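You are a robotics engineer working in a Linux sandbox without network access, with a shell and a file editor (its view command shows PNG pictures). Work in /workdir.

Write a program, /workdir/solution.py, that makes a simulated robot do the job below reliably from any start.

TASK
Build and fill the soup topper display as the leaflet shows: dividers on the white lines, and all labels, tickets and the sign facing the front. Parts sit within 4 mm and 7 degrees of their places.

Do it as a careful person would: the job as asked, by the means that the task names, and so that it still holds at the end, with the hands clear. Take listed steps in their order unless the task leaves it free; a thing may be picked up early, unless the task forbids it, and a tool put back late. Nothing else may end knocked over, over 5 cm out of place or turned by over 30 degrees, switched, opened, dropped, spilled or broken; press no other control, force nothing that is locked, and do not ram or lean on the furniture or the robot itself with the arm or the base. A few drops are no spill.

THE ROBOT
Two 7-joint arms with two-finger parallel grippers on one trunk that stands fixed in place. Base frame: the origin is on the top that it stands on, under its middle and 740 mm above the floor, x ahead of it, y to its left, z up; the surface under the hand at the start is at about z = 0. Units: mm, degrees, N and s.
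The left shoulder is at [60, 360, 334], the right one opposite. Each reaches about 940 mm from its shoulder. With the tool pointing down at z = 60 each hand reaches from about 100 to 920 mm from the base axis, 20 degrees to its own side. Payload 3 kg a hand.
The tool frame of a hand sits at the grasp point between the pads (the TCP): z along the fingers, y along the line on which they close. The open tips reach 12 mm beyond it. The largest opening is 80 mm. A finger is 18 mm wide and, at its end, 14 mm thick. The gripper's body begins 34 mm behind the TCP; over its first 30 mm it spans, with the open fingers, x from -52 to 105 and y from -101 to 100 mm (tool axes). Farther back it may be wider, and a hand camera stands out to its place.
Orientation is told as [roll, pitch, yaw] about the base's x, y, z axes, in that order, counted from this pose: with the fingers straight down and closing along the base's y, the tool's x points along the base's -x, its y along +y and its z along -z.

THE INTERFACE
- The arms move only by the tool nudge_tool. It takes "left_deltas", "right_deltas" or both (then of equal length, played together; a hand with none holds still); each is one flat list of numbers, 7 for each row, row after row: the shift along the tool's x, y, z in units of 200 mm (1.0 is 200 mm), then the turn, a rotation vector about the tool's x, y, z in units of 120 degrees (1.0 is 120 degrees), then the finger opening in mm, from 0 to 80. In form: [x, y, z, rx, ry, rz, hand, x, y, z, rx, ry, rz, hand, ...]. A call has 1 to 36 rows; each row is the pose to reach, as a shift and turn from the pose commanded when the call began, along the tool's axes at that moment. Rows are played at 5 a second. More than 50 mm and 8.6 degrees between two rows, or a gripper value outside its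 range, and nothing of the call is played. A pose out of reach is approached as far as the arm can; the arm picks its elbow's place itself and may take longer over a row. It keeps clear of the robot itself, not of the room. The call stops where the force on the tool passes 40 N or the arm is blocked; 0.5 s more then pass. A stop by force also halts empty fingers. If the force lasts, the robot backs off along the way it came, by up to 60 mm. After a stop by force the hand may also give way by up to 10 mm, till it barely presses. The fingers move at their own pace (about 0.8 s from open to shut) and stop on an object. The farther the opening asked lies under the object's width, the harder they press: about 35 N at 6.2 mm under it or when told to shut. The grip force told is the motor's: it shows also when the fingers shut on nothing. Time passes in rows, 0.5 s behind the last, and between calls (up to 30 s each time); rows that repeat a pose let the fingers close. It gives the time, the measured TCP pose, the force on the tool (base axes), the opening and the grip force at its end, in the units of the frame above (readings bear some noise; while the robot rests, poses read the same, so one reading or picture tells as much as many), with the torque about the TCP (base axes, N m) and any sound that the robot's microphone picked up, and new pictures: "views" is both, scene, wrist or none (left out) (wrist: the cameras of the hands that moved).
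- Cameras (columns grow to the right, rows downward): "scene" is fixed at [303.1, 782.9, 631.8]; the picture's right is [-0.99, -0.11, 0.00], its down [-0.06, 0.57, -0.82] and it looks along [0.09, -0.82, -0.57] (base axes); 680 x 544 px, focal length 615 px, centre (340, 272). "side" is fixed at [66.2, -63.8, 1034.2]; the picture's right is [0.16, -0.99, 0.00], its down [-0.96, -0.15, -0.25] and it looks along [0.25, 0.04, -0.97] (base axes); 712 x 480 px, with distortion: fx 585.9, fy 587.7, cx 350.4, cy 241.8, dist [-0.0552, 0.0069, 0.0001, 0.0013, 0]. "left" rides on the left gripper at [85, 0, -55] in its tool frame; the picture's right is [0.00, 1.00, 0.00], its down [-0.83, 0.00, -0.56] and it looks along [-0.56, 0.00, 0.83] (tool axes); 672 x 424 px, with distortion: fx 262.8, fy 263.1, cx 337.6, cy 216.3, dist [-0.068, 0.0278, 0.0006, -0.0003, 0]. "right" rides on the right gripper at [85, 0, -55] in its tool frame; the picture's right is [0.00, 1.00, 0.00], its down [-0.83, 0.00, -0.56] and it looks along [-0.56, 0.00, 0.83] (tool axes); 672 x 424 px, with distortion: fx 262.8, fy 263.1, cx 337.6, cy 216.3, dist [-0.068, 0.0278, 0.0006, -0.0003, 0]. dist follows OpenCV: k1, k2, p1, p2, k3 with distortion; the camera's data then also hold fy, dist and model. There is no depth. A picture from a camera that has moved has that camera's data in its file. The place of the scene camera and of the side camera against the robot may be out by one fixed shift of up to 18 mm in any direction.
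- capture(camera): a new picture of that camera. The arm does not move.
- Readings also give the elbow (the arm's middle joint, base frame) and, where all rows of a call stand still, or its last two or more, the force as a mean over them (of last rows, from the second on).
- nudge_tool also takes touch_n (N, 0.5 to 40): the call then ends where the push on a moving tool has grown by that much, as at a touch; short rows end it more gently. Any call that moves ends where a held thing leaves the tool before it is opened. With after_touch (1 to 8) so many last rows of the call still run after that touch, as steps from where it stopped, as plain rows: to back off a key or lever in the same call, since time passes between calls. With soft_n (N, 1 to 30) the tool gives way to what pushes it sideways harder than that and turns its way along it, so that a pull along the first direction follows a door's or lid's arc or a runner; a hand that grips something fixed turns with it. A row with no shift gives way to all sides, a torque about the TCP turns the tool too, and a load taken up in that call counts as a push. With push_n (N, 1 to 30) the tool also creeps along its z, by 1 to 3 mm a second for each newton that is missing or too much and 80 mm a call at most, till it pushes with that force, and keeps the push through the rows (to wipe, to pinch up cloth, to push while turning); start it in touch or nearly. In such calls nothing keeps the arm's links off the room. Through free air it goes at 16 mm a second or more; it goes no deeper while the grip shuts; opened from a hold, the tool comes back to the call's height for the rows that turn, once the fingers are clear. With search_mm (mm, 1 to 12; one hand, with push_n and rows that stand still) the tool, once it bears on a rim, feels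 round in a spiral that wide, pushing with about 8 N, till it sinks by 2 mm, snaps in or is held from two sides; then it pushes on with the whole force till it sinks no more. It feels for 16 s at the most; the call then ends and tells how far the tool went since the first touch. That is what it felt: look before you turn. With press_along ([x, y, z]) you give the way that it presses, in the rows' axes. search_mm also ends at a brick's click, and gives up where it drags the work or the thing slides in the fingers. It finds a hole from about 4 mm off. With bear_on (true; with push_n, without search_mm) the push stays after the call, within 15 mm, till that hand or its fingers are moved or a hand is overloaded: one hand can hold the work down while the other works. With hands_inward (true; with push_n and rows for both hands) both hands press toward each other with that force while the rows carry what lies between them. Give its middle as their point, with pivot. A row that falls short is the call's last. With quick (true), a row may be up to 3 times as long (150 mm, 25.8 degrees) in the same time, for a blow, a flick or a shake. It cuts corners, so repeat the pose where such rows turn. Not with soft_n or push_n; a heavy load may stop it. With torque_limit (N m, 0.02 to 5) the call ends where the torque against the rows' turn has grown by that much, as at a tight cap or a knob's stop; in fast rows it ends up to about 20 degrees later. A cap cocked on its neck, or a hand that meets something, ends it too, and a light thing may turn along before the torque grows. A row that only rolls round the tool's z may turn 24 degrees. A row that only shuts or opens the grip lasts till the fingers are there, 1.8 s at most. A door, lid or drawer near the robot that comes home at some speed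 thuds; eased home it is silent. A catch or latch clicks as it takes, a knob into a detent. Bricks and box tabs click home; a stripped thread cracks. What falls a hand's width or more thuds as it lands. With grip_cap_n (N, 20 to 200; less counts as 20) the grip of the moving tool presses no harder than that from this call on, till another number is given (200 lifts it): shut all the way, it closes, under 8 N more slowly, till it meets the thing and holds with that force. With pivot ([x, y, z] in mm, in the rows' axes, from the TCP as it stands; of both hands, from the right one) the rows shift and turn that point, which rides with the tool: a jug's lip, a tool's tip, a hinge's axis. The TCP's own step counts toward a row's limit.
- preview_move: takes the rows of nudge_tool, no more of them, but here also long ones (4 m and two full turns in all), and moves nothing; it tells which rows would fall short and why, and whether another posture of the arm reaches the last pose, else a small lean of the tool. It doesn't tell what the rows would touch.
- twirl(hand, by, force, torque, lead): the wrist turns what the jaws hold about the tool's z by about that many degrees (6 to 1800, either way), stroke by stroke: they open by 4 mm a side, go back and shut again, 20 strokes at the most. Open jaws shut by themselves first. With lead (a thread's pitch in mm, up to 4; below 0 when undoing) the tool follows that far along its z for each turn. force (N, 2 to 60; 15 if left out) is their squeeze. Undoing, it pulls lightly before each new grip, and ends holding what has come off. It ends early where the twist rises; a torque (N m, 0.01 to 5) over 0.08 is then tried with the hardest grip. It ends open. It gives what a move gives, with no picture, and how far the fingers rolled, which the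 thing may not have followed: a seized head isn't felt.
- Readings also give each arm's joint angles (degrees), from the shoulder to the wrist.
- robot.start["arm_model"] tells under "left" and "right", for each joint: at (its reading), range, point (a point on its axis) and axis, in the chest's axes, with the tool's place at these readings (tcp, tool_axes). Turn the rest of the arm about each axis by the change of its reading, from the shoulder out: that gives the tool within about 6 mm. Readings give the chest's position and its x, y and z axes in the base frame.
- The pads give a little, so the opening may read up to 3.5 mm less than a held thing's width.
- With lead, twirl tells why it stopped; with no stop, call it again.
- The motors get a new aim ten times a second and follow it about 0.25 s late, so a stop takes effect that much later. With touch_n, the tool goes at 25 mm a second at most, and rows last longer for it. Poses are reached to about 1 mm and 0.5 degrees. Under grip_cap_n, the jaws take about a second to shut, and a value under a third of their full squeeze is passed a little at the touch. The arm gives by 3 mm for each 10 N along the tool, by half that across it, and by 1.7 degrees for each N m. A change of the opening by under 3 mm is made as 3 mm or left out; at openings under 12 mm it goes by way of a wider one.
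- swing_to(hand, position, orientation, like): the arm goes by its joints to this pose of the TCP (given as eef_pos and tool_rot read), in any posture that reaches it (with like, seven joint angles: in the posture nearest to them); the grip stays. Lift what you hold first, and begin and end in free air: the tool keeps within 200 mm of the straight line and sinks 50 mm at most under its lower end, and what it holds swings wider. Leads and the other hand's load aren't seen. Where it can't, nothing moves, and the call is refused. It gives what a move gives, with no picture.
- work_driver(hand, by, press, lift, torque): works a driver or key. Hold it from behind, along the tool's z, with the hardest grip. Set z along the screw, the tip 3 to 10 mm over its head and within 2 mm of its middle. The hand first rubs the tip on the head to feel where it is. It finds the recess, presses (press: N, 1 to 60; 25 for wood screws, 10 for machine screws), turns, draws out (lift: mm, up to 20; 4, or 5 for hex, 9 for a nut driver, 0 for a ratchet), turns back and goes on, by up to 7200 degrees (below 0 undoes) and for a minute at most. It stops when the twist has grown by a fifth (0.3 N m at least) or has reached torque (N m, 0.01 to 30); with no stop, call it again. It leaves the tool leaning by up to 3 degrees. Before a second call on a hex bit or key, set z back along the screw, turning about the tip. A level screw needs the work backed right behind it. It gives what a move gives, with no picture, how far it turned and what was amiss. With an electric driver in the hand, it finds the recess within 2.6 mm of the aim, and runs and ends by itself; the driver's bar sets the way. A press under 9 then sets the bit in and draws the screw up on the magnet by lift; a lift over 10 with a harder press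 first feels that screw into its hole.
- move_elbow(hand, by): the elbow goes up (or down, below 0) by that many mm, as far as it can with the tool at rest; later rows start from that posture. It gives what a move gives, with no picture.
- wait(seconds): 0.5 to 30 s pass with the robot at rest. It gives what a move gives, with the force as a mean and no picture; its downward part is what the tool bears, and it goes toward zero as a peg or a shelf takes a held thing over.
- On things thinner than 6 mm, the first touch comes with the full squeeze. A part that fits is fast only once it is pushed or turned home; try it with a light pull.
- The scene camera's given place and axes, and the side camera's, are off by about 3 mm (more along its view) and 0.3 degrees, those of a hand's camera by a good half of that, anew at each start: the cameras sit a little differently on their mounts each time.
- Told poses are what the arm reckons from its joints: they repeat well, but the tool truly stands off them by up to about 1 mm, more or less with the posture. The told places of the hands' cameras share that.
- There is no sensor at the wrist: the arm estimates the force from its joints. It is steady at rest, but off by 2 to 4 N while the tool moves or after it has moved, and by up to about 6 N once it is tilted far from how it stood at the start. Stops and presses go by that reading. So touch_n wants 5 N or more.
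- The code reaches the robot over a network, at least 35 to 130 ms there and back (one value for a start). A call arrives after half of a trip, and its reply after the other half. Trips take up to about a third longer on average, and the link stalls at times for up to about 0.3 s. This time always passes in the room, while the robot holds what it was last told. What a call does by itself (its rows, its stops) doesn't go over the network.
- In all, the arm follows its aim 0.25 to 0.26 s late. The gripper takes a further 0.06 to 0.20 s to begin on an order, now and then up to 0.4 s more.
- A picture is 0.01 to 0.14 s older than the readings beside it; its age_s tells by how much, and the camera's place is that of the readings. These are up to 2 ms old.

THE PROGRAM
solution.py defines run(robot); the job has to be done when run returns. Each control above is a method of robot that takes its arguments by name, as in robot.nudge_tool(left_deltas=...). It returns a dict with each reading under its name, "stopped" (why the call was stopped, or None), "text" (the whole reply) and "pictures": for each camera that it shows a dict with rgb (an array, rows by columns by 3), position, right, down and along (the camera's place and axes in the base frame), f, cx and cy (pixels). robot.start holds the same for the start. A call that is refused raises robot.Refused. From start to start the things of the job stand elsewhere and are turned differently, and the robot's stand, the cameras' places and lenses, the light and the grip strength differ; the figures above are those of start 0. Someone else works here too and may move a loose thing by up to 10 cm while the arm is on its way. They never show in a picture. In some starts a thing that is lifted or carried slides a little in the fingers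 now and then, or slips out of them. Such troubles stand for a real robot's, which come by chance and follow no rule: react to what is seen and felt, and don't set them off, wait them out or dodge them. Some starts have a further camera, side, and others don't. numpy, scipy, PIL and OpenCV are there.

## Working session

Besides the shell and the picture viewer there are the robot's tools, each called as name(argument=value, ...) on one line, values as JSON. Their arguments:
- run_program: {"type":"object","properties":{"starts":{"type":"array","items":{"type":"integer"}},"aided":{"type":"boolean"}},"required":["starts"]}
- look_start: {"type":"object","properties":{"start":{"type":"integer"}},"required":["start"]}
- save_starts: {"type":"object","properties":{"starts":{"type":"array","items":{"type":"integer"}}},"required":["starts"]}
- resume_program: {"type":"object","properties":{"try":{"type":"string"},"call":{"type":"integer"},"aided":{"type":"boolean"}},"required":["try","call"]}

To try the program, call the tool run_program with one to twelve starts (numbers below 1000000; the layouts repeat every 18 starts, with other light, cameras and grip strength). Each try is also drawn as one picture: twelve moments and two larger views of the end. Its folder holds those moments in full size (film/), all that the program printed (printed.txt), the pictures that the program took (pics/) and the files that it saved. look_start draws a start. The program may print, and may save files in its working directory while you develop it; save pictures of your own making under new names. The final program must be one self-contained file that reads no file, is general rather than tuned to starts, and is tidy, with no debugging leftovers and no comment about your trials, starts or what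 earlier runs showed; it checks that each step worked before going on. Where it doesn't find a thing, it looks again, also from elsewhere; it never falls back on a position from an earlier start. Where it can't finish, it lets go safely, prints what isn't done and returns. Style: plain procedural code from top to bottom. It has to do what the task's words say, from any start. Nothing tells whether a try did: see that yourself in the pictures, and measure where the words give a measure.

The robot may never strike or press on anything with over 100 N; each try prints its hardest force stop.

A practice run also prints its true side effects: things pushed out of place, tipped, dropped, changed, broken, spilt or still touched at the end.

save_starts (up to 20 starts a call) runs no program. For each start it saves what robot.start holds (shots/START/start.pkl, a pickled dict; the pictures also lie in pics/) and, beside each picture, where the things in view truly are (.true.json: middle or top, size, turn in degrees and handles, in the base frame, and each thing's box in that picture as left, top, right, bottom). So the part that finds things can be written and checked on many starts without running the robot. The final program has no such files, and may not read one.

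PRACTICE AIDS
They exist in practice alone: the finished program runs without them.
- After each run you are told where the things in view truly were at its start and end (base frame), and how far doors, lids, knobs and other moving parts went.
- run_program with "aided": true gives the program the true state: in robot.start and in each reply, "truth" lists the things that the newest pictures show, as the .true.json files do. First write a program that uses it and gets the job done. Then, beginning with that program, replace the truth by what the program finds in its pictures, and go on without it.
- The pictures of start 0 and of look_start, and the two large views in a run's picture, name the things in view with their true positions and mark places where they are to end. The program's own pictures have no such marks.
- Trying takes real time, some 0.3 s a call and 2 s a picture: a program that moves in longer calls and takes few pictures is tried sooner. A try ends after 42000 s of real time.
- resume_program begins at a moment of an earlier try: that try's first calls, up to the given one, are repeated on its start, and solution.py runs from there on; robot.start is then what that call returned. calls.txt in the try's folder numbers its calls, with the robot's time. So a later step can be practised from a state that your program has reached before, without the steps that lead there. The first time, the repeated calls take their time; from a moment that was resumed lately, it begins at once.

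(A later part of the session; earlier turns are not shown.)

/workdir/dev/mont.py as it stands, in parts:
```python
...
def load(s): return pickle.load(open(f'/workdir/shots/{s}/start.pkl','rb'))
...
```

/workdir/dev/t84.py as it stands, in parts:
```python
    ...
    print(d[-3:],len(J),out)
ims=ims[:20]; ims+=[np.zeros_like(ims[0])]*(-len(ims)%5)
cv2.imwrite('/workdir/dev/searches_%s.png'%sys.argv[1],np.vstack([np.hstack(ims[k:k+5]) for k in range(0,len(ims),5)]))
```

View /workdir/dev/searches_040.png

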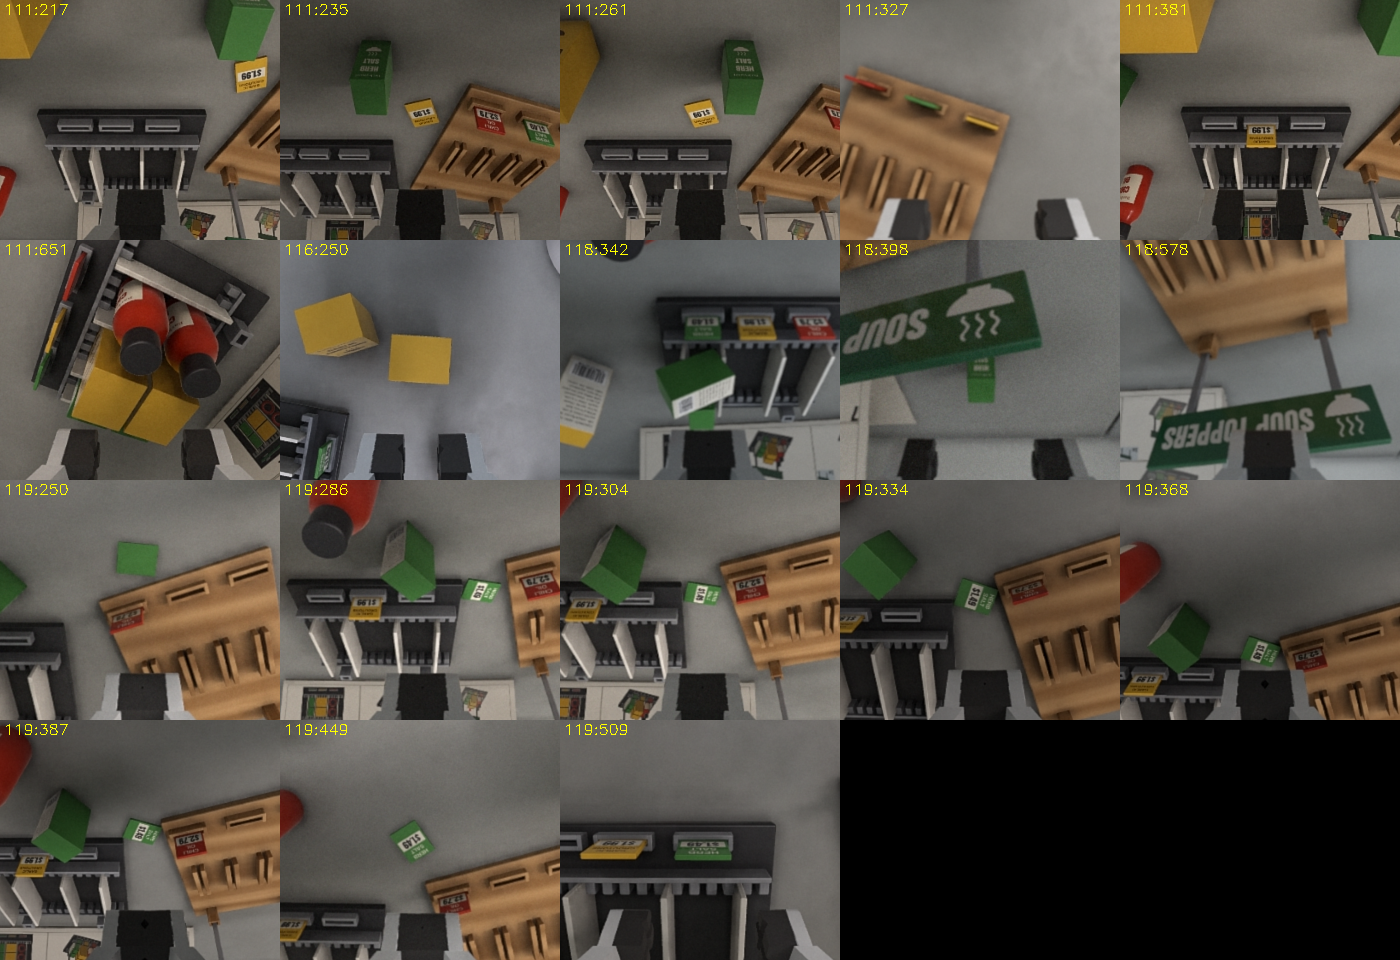

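run_program(starts=[122,123,124,125,126,127])

```text
start 122: the program ran to its end; ended at 1254 s after 774 calls; force stops 1, the hardest at 40 N; side effects: none; picture: runs/041_start122/film.png
truly, at the start (base frame, mm): lane divider middle [297.0, 364.0, 29.0], turned -109.0 degrees; lane divider middle [284.0, 324.0, 29.0], turned -109.0 degrees; lane divider middle [270.0, 285.0, 29.0], turned -109.0 degrees; lane divider middle [257.0, 245.0, 29.0], turned -109.0 degrees; header sign middle [372.0, 272.0, 83.0], turned -109.0 degrees; herb salt carton middle [279.0, -108.0, 31.0], turned 36.0 degrees; herb salt carton middle [317.0, -212.0, 31.0], turned -108.0 degrees; green price ticket middle [184.0, 336.0, 30.0], turned -109.0 degrees; crouton carton middle [417.0, -246.0, 46.0], turned 167.0 degrees; crouton carton middle [405.0, -369.0, 46.0], turned -119.0 degrees; yellow price ticket middle [205.0, 396.0, 30.0], turned -109.0 degrees; chili oil bottle middle [359.0, -138.0, 53.0], turned 32.0 degrees; chili oil bottle middle [218.0, -217.0, 53.0], turned -35.0 degrees; red price ticket middle [164.0, 276.0, 30.0], turned -109.0 degrees; leaflet middle [619.0, 91.0, 133.0], turned -88.0 degrees; display base middle [368.0, 58.0, 20.0], turned -90.0 degrees
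truly, at the end (base frame, mm): lane divider middle [368.0, 130.0, 31.0], turned -90.0 degrees; lane divider middle [367.0, 82.0, 31.0], turned -90.0 degrees; lane divider middle [367.0, 22.0, 31.0], turned -90.0 degrees; lane divider middle [367.0, -14.0, 31.0], turned -90.0 degrees; header sign middle [443.0, 58.0, 85.0], turned -90.0 degrees; herb salt carton middle [390.0, 4.0, 43.0], turned -90.0 degrees; herb salt carton middle [346.0, 3.0, 43.0], turned -90.0 degrees; green price ticket middle [288.0, 4.0, 32.0], turned -90.0 degrees; crouton carton middle [391.0, 52.0, 58.0], turned -90.0 degrees; crouton carton middle [347.0, 52.0, 58.0], turned -90.0 degrees; yellow price ticket middle [289.0, 52.0, 32.0], turned -90.0 degrees; chili oil bottle middle [390.0, 105.0, 65.0], turned -89.0 degrees; chili oil bottle middle [348.0, 106.0, 65.0], turned -91.0 degrees; red price ticket middle [289.0, 106.0, 32.0], turned -90.0 degrees

start 123: the program ran to its end; ended at 1170 s after 707 calls; force stops 1, the hardest at 40 N; side effects: none; picture: runs/041_start123/film.png
truly, at the start (base frame, mm): lane divider middle [185.0, 230.0, 29.0], turned -88.0 degrees; lane divider middle [186.0, 188.0, 29.0], turned -88.0 degrees; lane divider middle [188.0, 146.0, 29.0], turned -88.0 degrees; lane divider middle [189.0, 104.0, 29.0], turned -88.0 degrees; header sign middle [287.0, 171.0, 83.0], turned -88.0 degrees; herb salt carton middle [402.0, -366.0, 31.0], turned -86.0 degrees; herb salt carton middle [223.0, -401.0, 31.0], turned 121.0 degrees; green price ticket middle [89.0, 164.0, 30.0], turned -88.0 degrees; crouton carton middle [79.0, -106.0, 46.0], turned -136.0 degrees; crouton carton middle [81.0, -238.0, 46.0], turned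 -12.0 degrees; yellow price ticket middle [87.0, 227.0, 30.0], turned -88.0 degrees; chili oil bottle middle [186.0, -252.0, 53.0], turned 149.0 degrees; chili oil bottle middle [346.0, -243.0, 53.0], turned -119.0 degrees; red price ticket middle [91.0, 101.0, 30.0], turned -88.0 degrees; leaflet middle [510.0, 25.0, 133.0], turned -97.0 degrees; display base middle [268.0, -42.0, 20.0], turned -90.0 degrees
truly, at the end (base frame, mm): lane divider middle [269.0, 30.0, 31.0], turned -90.0 degrees; lane divider middle [268.0, -18.0, 31.0], turned 90.0 degrees; lane divider middle [268.0, -78.0, 31.0], turned -90.0 degrees; lane divider middle [268.0, -114.0, 31.0], turned -90.0 degrees; header sign middle [343.0, -42.0, 85.0], turned -90.0 degrees; herb salt carton middle [290.0, -97.0, 43.0], turned -90.0 degrees; herb salt carton middle [247.0, -97.0, 43.0], turned -90.0 degrees; green price ticket middle [188.0, -96.0, 32.0], turned -90.0 degrees; crouton carton middle [291.0, -48.0, 58.0], turned -90.0 degrees; crouton carton middle [247.0, -48.0, 58.0], turned -90.0 degrees; yellow price ticket middle [188.0, -49.0, 32.0], turned -90.0 degrees; chili oil bottle middle [246.0, 5.0, 65.0], turned -91.0 degrees; chili oil bottle middle [289.0, 6.0, 65.0], turned -88.0 degrees; red price ticket middle [189.0, 6.0, 32.0], turned -90.0 degrees

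start 124: the program ran to its end; ended at 658 s after 422 calls; force stops 0; side effects: none; picture: runs/041_start124/film.png
truly, at the start (base frame, mm): lane divider middle [372.0, 312.0, 29.0], turned -80.0 degrees; lane divider middle [379.0, 271.0, 29.0], turned -80.0 degrees; lane divider middle [386.0, 229.0, 29.0], turned -80.0 degrees; lane divider middle [393.0, 188.0, 29.0], turned -80.0 degrees; header sign middle [481.0, 267.0, 83.0], turned -80.0 degrees; herb salt carton middle [529.0, -196.0, 31.0], turned -57.0 degrees; herb salt carton middle [205.0, -215.0, 31.0], turned 159.0 degrees; green price ticket middle [286.0, 233.0, 30.0], turned -80.0 degrees; crouton carton middle [510.0, -402.0, 46.0], turned 176.0 degrees; crouton carton middle [250.0, -98.0, 46.0], turned 12.0 degrees; yellow price ticket middle [275.0, 295.0, 30.0], turned -80.0 degrees; chili oil bottle middle [455.0, -258.0, 53.0], turned 129.0 degrees; chili oil bottle middle [221.0, -314.0, 53.0], turned 120.0 degrees; red price ticket middle [297.0, 171.0, 30.0], turned -80.0 degrees; leaflet middle [675.0, 12.0, 133.0], turned -93.0 degrees; display base middle [418.0, -42.0, 20.0], turned -90.0 degrees
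truly, at the end (base frame, mm): lane divider middle [417.0, 30.0, 31.0], turned -90.0 degrees; lane divider middle [417.0, -18.0, 31.0], turned -90.0 degrees; lane divider middle [418.0, -78.0, 31.0], turned -90.0 degrees; lane divider middle [418.0, -114.0, 31.0], turned -90.0 degrees; header sign middle [493.0, -42.0, 85.0], turned -90.0 degrees; herb salt carton middle [396.0, -96.0, 43.0], turned -90.0 degrees; herb salt carton middle [440.0, -96.0, 43.0], turned -90.0 degrees; green price ticket middle [339.0, -95.0, 32.0], turned -90.0 degrees; crouton carton middle [396.0, -48.0, 58.0], turned -90.0 degrees; crouton carton middle [440.0, -48.0, 58.0], turned -90.0 degrees; yellow price ticket middle [339.0, -48.0, 32.0], turned -90.0 degrees; chili oil bottle middle [441.0, 6.0, 65.0], turned -89.0 degrees; chili oil bottle middle [397.0, 6.0, 65.0], turned -91.0 degrees; red price ticket middle [339.0, 6.0, 32.0], turned -90.0 degrees; drying board middle [298.0, 750.0, 20.0], turned -90.0 degrees

start 125: the program ran to its end; ended at 673 s after 451 calls; force stops 0; side effects: none; picture: runs/041_start125/film.png
truly, at the start (base frame, mm): lane divider middle [329.0, 345.0, 29.0], turned -107.0 degrees; lane divider middle [317.0, 305.0, 29.0], turned -107.0 degrees; lane divider middle [304.0, 265.0, 29.0], turned -107.0 degrees; lane divider middle [291.0, 225.0, 29.0], turned -107.0 degrees; header sign middle [406.0, 255.0, 83.0], turned -107.0 degrees; herb salt carton middle [211.0, -99.0, 31.0], turned 65.0 degrees; herb salt carton middle [283.0, -77.0, 31.0], turned 64.0 degrees; green price ticket middle [217.0, 315.0, 30.0], turned -107.0 degrees; crouton carton middle [327.0, -438.0, 46.0], turned 119.0 degrees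; crouton carton middle [345.0, -188.0, 46.0], turned -163.0 degrees; yellow price ticket middle [236.0, 375.0, 30.0], turned -107.0 degrees; chili oil bottle middle [283.0, 23.0, 53.0], turned 9.0 degrees; chili oil bottle middle [394.0, -303.0, 53.0], turned -99.0 degrees; red price ticket middle [198.0, 255.0, 30.0], turned -107.0 degrees; leaflet middle [652.0, -125.0, 133.0], turned -84.0 degrees; display base middle [418.0, 8.0, 20.0], turned -90.0 degrees
truly, at the end (base frame, mm): lane divider middle [418.0, 80.0, 31.0], turned -90.0 degrees; lane divider middle [417.0, 32.0, 31.0], turned -90.0 degrees; lane divider middle [417.0, -28.0, 31.0], turned -90.0 degrees; lane divider middle [418.0, -64.0, 31.0], turned -90.0 degrees; header sign middle [495.0, 9.0, 85.0], turned -90.0 degrees; herb salt carton middle [395.0, -45.0, 43.0], turned -90.0 degrees; herb salt carton middle [439.0, -45.0, 43.0], turned -90.0 degrees; green price ticket middle [339.0, -46.0, 32.0], turned -89.0 degrees; crouton carton middle [396.0, 0.0, 58.0], turned -90.0 degrees; crouton carton middle [438.0, 3.0, 58.0], turned -90.0 degrees; yellow price ticket middle [339.0, 2.0, 32.0], turned -90.0 degrees; chili oil bottle middle [438.0, 57.0, 65.0], turned -89.0 degrees; chili oil bottle middle [397.0, 57.0, 65.0], turned -90.0 degrees; red price ticket middle [339.0, 56.0, 32.0], turned -90.0 degrees; drying board middle [298.0, 800.0, 20.0], turned -90.0 degrees; cover plate middle [243.0, 840.0, 15.0], turned -90.0 degrees

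start 126: the program ran to its end; ended at 1102 s after 672 calls; force stops 0; side effects: none; picture: runs/041_start126/film.png
truly, at the start (base frame, mm): lane divider middle [385.0, 326.0, 29.0], turned -103.0 degrees; lane divider middle [376.0, 286.0, 29.0], turned -103.0 degrees; lane divider middle [366.0, 245.0, 29.0], turned -103.0 degrees; lane divider middle [356.0, 204.0, 29.0], turned -103.0 degrees; header sign middle [469.0, 242.0, 83.0], turned -103.0 degrees; herb salt carton middle [168.0, -28.0, 31.0], turned -150.0 degrees; herb salt carton middle [475.0, -167.0, 31.0], turned 131.0 degrees; green price ticket middle [275.0, 288.0, 30.0], turned -103.0 degrees; crouton carton middle [248.0, -295.0, 46.0], turned 62.0 degrees; crouton carton middle [300.0, -197.0, 46.0], turned 105.0 degrees; yellow price ticket middle [290.0, 349.0, 30.0], turned -103.0 degrees; chili oil bottle middle [573.0, -309.0, 53.0], turned 93.0 degrees; chili oil bottle middle [113.0, -164.0, 53.0], turned 137.0 degrees; red price ticket middle [261.0, 227.0, 30.0], turned -103.0 degrees; parts block middle [371.0, 265.0, 18.0], turned -103.0 degrees; leaflet middle [632.0, 41.0, 133.0], turned -91.0 degrees
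truly, at the end (base frame, mm): lane divider middle [367.0, 80.0, 31.0], turned -90.0 degrees; lane divider middle [367.0, 32.0, 31.0], turned -90.0 degrees; lane divider middle [369.0, -28.0, 31.0], turned 90.0 degrees; lane divider middle [367.0, -64.0, 31.0], turned -90.0 degrees; header sign middle [443.0, 8.0, 85.0], turned -90.0 degrees; herb salt carton middle [347.0, -46.0, 43.0], turned -90.0 degrees; herb salt carton middle [390.0, -45.0, 43.0], turned -90.0 degrees; green price ticket middle [290.0, -46.0, 32.0], turned -90.0 degrees; crouton carton middle [346.0, 1.0, 58.0], turned -90.0 degrees; crouton carton middle [389.0, 1.0, 58.0], turned -90.0 degrees; yellow price ticket middle [288.0, 2.0, 32.0], turned -90.0 degrees; chili oil bottle middle [346.0, 56.0, 65.0], turned -90.0 degrees; chili oil bottle middle [389.0, 54.0, 65.0], turned -91.0 degrees; red price ticket middle [289.0, 57.0, 32.0], turned -90.0 degrees; drying board middle [248.0, 800.0, 20.0], turned -90.0 degrees

start 127: the program ran to its end; ended at 768 s after 510 calls; force stops 0; side effects: none; picture: runs/041_start127/film.png
truly, at the start (base frame, mm): lane divider middle [363.0, 312.0, 29.0], turned -95.0 degrees; lane divider middle [359.0, 270.0, 29.0], turned -95.0 degrees; lane divider middle [355.0, 228.0, 29.0], turned -95.0 degrees; lane divider middle [351.0, 186.0, 29.0], turned -95.0 degrees; header sign middle [457.0, 239.0, 83.0], turned -95.0 degrees; herb salt carton middle [257.0, -46.0, 31.0], turned 2.0 degrees; herb salt carton middle [459.0, -130.0, 31.0], turned 4.0 degrees; green price ticket middle [259.0, 258.0, 30.0], turned -95.0 degrees; crouton carton middle [362.0, -149.0, 46.0], turned 70.0 degrees; crouton carton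 middle [458.0, -331.0, 46.0], turned -45.0 degrees; yellow price ticket middle [265.0, 321.0, 30.0], turned -95.0 degrees; chili oil bottle middle [460.0, -203.0, 53.0], turned 155.0 degrees; chili oil bottle middle [555.0, -295.0, 53.0], turned -112.0 degrees; red price ticket middle [253.0, 195.0, 30.0], turned -95.0 degrees; leaflet middle [645.0, -5.0, 133.0], turned -96.0 degrees; parts block middle [357.0, 249.0, 18.0], turned -95.0 degrees
truly, at the end (base frame, mm): lane divider middle [418.0, 80.0, 31.0], turned -90.0 degrees; lane divider middle [417.0, 32.0, 31.0], turned -90.0 degrees; lane divider middle [417.0, -28.0, 31.0], turned -90.0 degrees; lane divider middle [417.0, -64.0, 31.0], turned -90.0 degrees; header sign middle [492.0, 8.0, 85.0], turned -90.0 degrees; herb salt carton middle [439.0, -45.0, 43.0], turned -90.0 degrees; herb salt carton middle [397.0, -45.0, 43.0], turned -90.0 degrees; green price ticket middle [339.0, -46.0, 32.0], turned -90.0 degrees; crouton carton middle [439.0, 2.0, 58.0], turned -89.0 degrees; crouton carton middle [396.0, 1.0, 58.0], turned -90.0 degrees; yellow price ticket middle [338.0, 2.0, 32.0], turned -90.0 degrees; chili oil bottle middle [439.0, 57.0, 65.0], turned -89.0 degrees; chili oil bottle middle [397.0, 57.0, 65.0], turned -89.0 degrees; red price ticket middle [339.0, 56.0, 32.0], turned -90.0 degrees
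```

```bash
cd /workdir && sed -i 's/ims=ims\[:20\]/ims=ims[:25]/' dev/t84.py && python3 dev/t84.py 041; cat runs/041_start*/printed.txt runs/040_start*/printed.txt | head -3; cmp solution.py runs/041_start127/solution.py && cmp solution.py runs/040_start110/solution.py && echo same
```

```text
122 163 [('107', [283, 326, 33]), ('312', [288, 106, 13]), ('371', [313, 393, 12]), ('431', [289, 106, 14]), ('630', [352, 1, 30]), ('646', [361, -134, 30]), ('686', [353, -205, 31])]
123 135 [('059', [187, 146, 34])]
124 92 []
125 103 []
126 140 [('071', [367, 157, 33]), ('110', [161, 115, 36]), ('127', [341, 163, 34]), ('172', [220, 162, 35]), ('191', [328, 157, 34]), ('226', [168, 158, 35]), ('307', [371, -26, 34])]
127 118 [('058', [356, 226, 35]), ('346', [458, -203, 35]), ('474', [556, -293, 35])]
same
```

View /workdir/dev/searches_041.png

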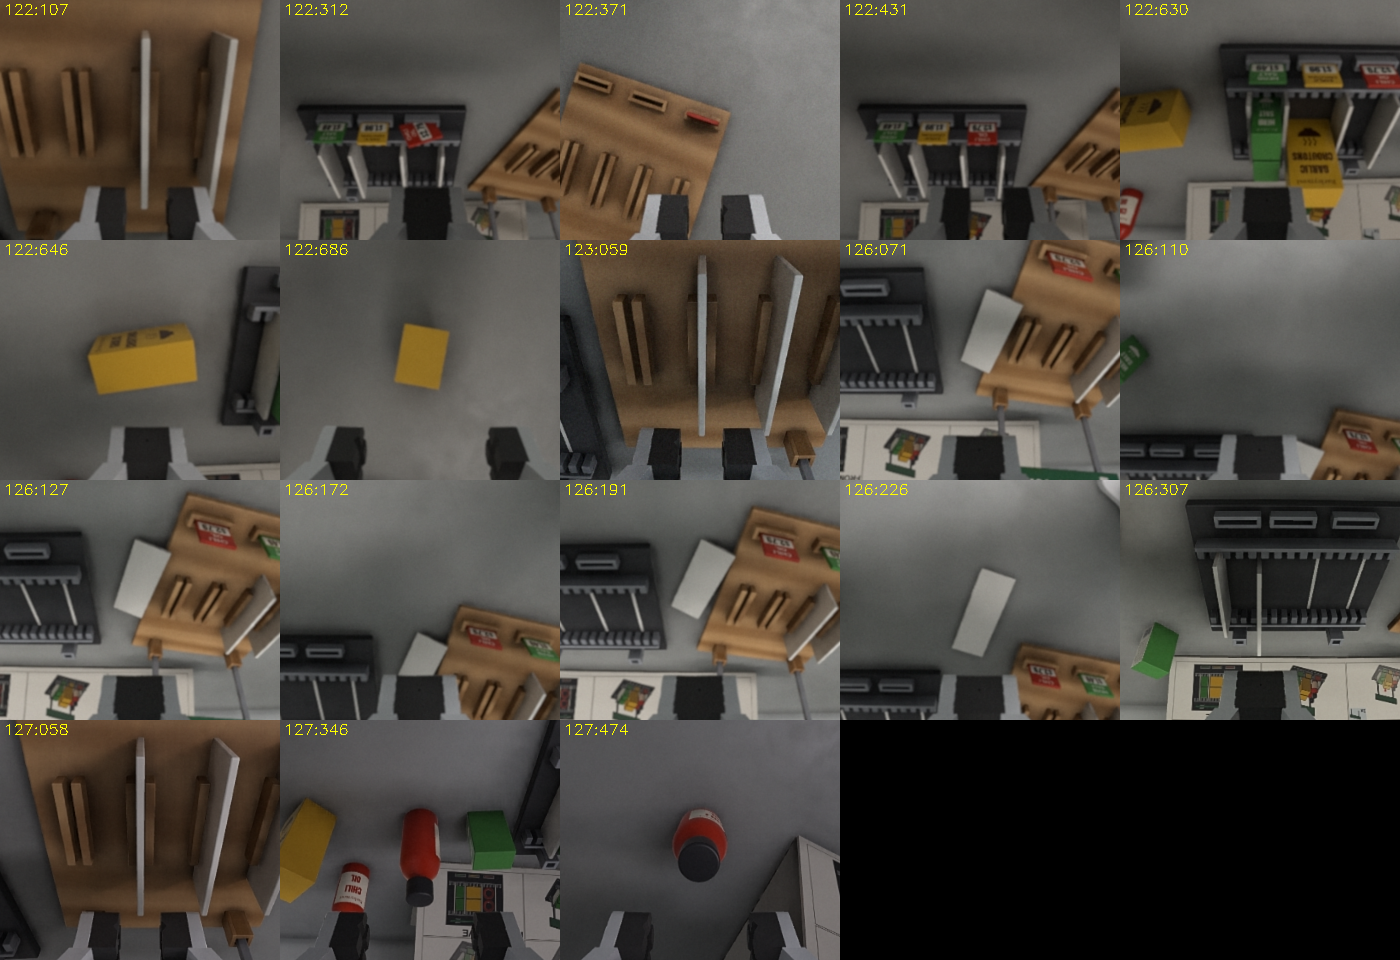

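View /workdir/runs/041_start123/film.png

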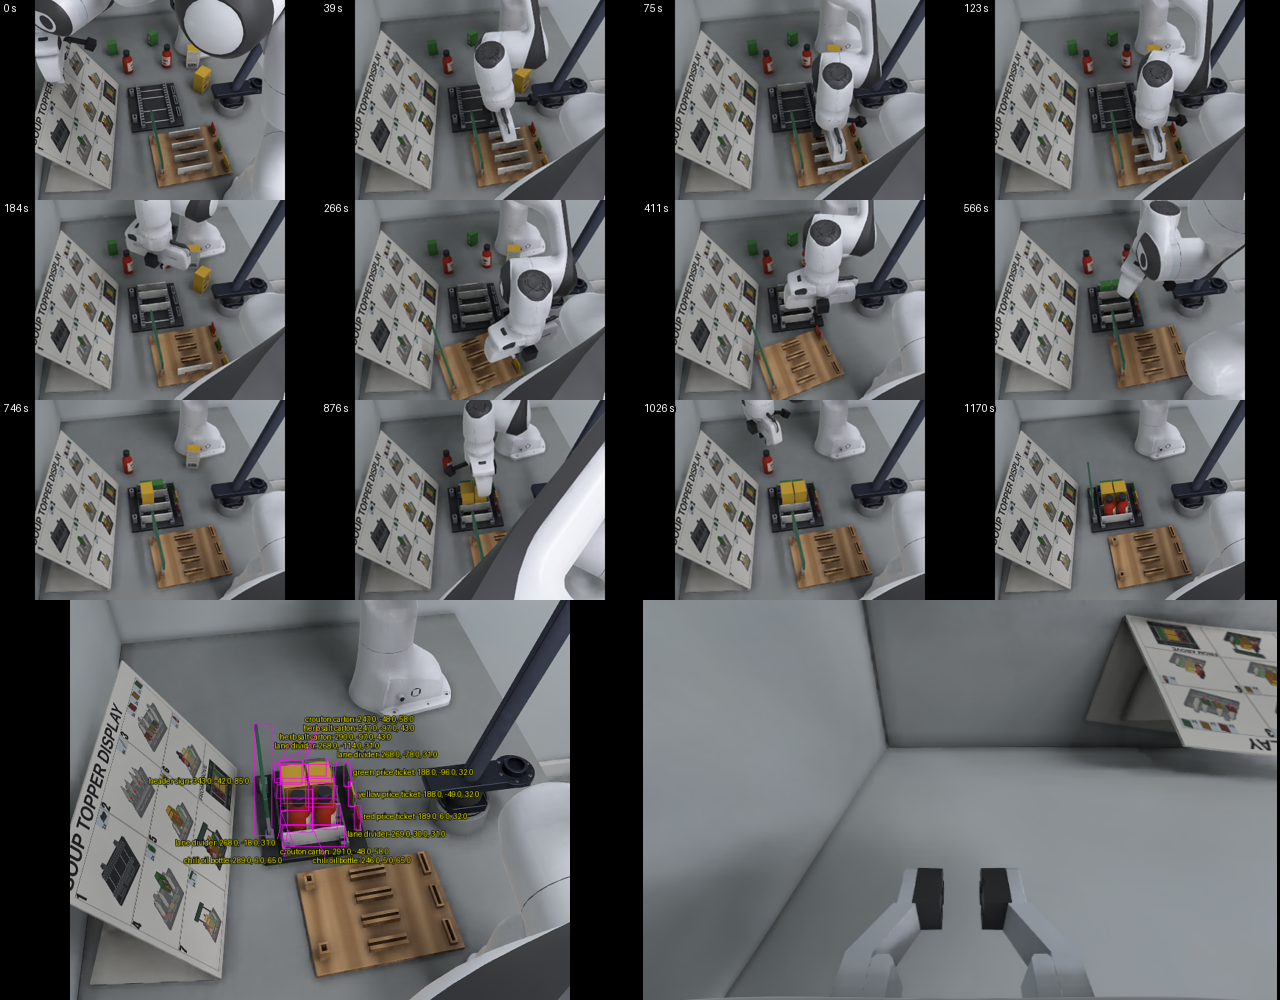

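```bash
cd /workdir && python3 - <<'E'
import glob,json,numpy as np
d='runs/041_start123'
F=sorted([f for f in glob.glob(d+'/pics/*_[lr]*.json') if 'true' not in f],key=lambda f:int(f.split('/')[-1].split('_')[0]))[7:]
o=[]
for f in F:
    j=json.load(open(f)); p,a,dn=[np.array(j[k]) for k in('position','along','down')]
    x=-.83*dn-.56*a; z=-.56*dn+.83*a; t=p-85*x+55*z
    o.append('%s%s:%d,%d,%d'%(f.split('/')[-1].split('_')[0],f.split('_')[-1][0],*t))
print(' '.join(o))
E
```

```text
028r:198,106,107 039r:270,-115,81 044r:269,-114,42 048r:276,-115,106 051r:245,-59,203 055r:246,-24,203 059r:186,145,105 073r:160,146,193 077r:205,42,190 082r:192,174,194 085r:292,146,190 092r:188,145,104 101r:268,-79,80 106r:269,-79,41 109r:269,-79,106 113r:246,-60,203 116r:245,-24,202 121r:212,187,106 130r:240,-16,80 136r:240,-17,42 139r:241,-17,106 144r:246,-59,204 148r:247,-23,204 156r:189,145,90 164r:293,161,90 168r:245,-60,203 172r:245,-23,203 176r:273,242,106 184r:269,29,81 188r:269,29,43 191r:269,28,107 195r:246,-59,204 198r:246,-23,203 210r:177,221,108 218r:190,-46,75 224r:190,-47,46 227r:190,-46,111 232r:246,-59,203 235r:246,-24,204 245l:78,-106,148 256l:405,412,108 261l:425,412,143 266l:246,-59,203 270l:201,13,180 278r:189,169,113 287r:190,-94,75 293r:190,-94,46 296r:190,-86,111 299r:247,-60,203 302r:246,-23,202 308r:206,99,110 315r:189,7,74 317r:171,8,84 320r:190,8,85 324r:190,7,56 327r:190,8,121 330r:246,-59,203 333r:203,13,181 336r:292,163,90 344r:187,148,90 348r:246,-59,202 351r:246,-24,202 355r:402,-367,119 364r:289,-96,121 366r:291,-97,121 371r:291,-97,131 375r:246,-60,203 379r:246,-24,203 392l:230,-395,119 402l:247,-96,146 407l:241,-96,130 410l:202,-97,181 413l:203,12,181 420l:404,414,149 426l:203,-97,181 429l:202,12,180 435l:405,413,148 444l:290,-48,152 449l:291,-48,161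 454l:247,-59,202 457l:202,12,182 494l:186,-252,170 504l:504,362,130 509l:504,362,168 514l:248,-61,203 518l:202,12,181 542r:88,-207,133 551r:430,-358,106 553r:417,-371,116 556r:430,-360,109 561r:408,-337,133 566r:247,-60,203 570r:246,-24,202 574r:426,-356,147 577r:247,-59,203 580r:246,-24,202 584r:431,-362,147 593r:244,-47,205 595r:246,-47,206 602r:246,-46,160 607r:247,-60,203 611r:246,-24,203 619l:247,-46,161 628l:380,338,108 633l:379,339,149 638l:202,-96,182 641l:202,13,180 651r:378,340,149 660r:246,-47,206 666r:245,-46,161 670r:246,-59,203 674r:246,-24,203 679r:347,-243,169 686r:290,8,173 691r:291,6,182 694r:246,-60,202 697r:246,-24,203 705l:505,363,169 714l:245,5,208 716l:245,5,209 722l:246,4,181 726l:247,-60,202 729l:203,12,180 736r:287,152,212 746r:345,-65,193 748r:327,-65,203 753r:344,-65,145 756r:343,-66,208 759r:246,-59,203 762r:245,-23,203
```

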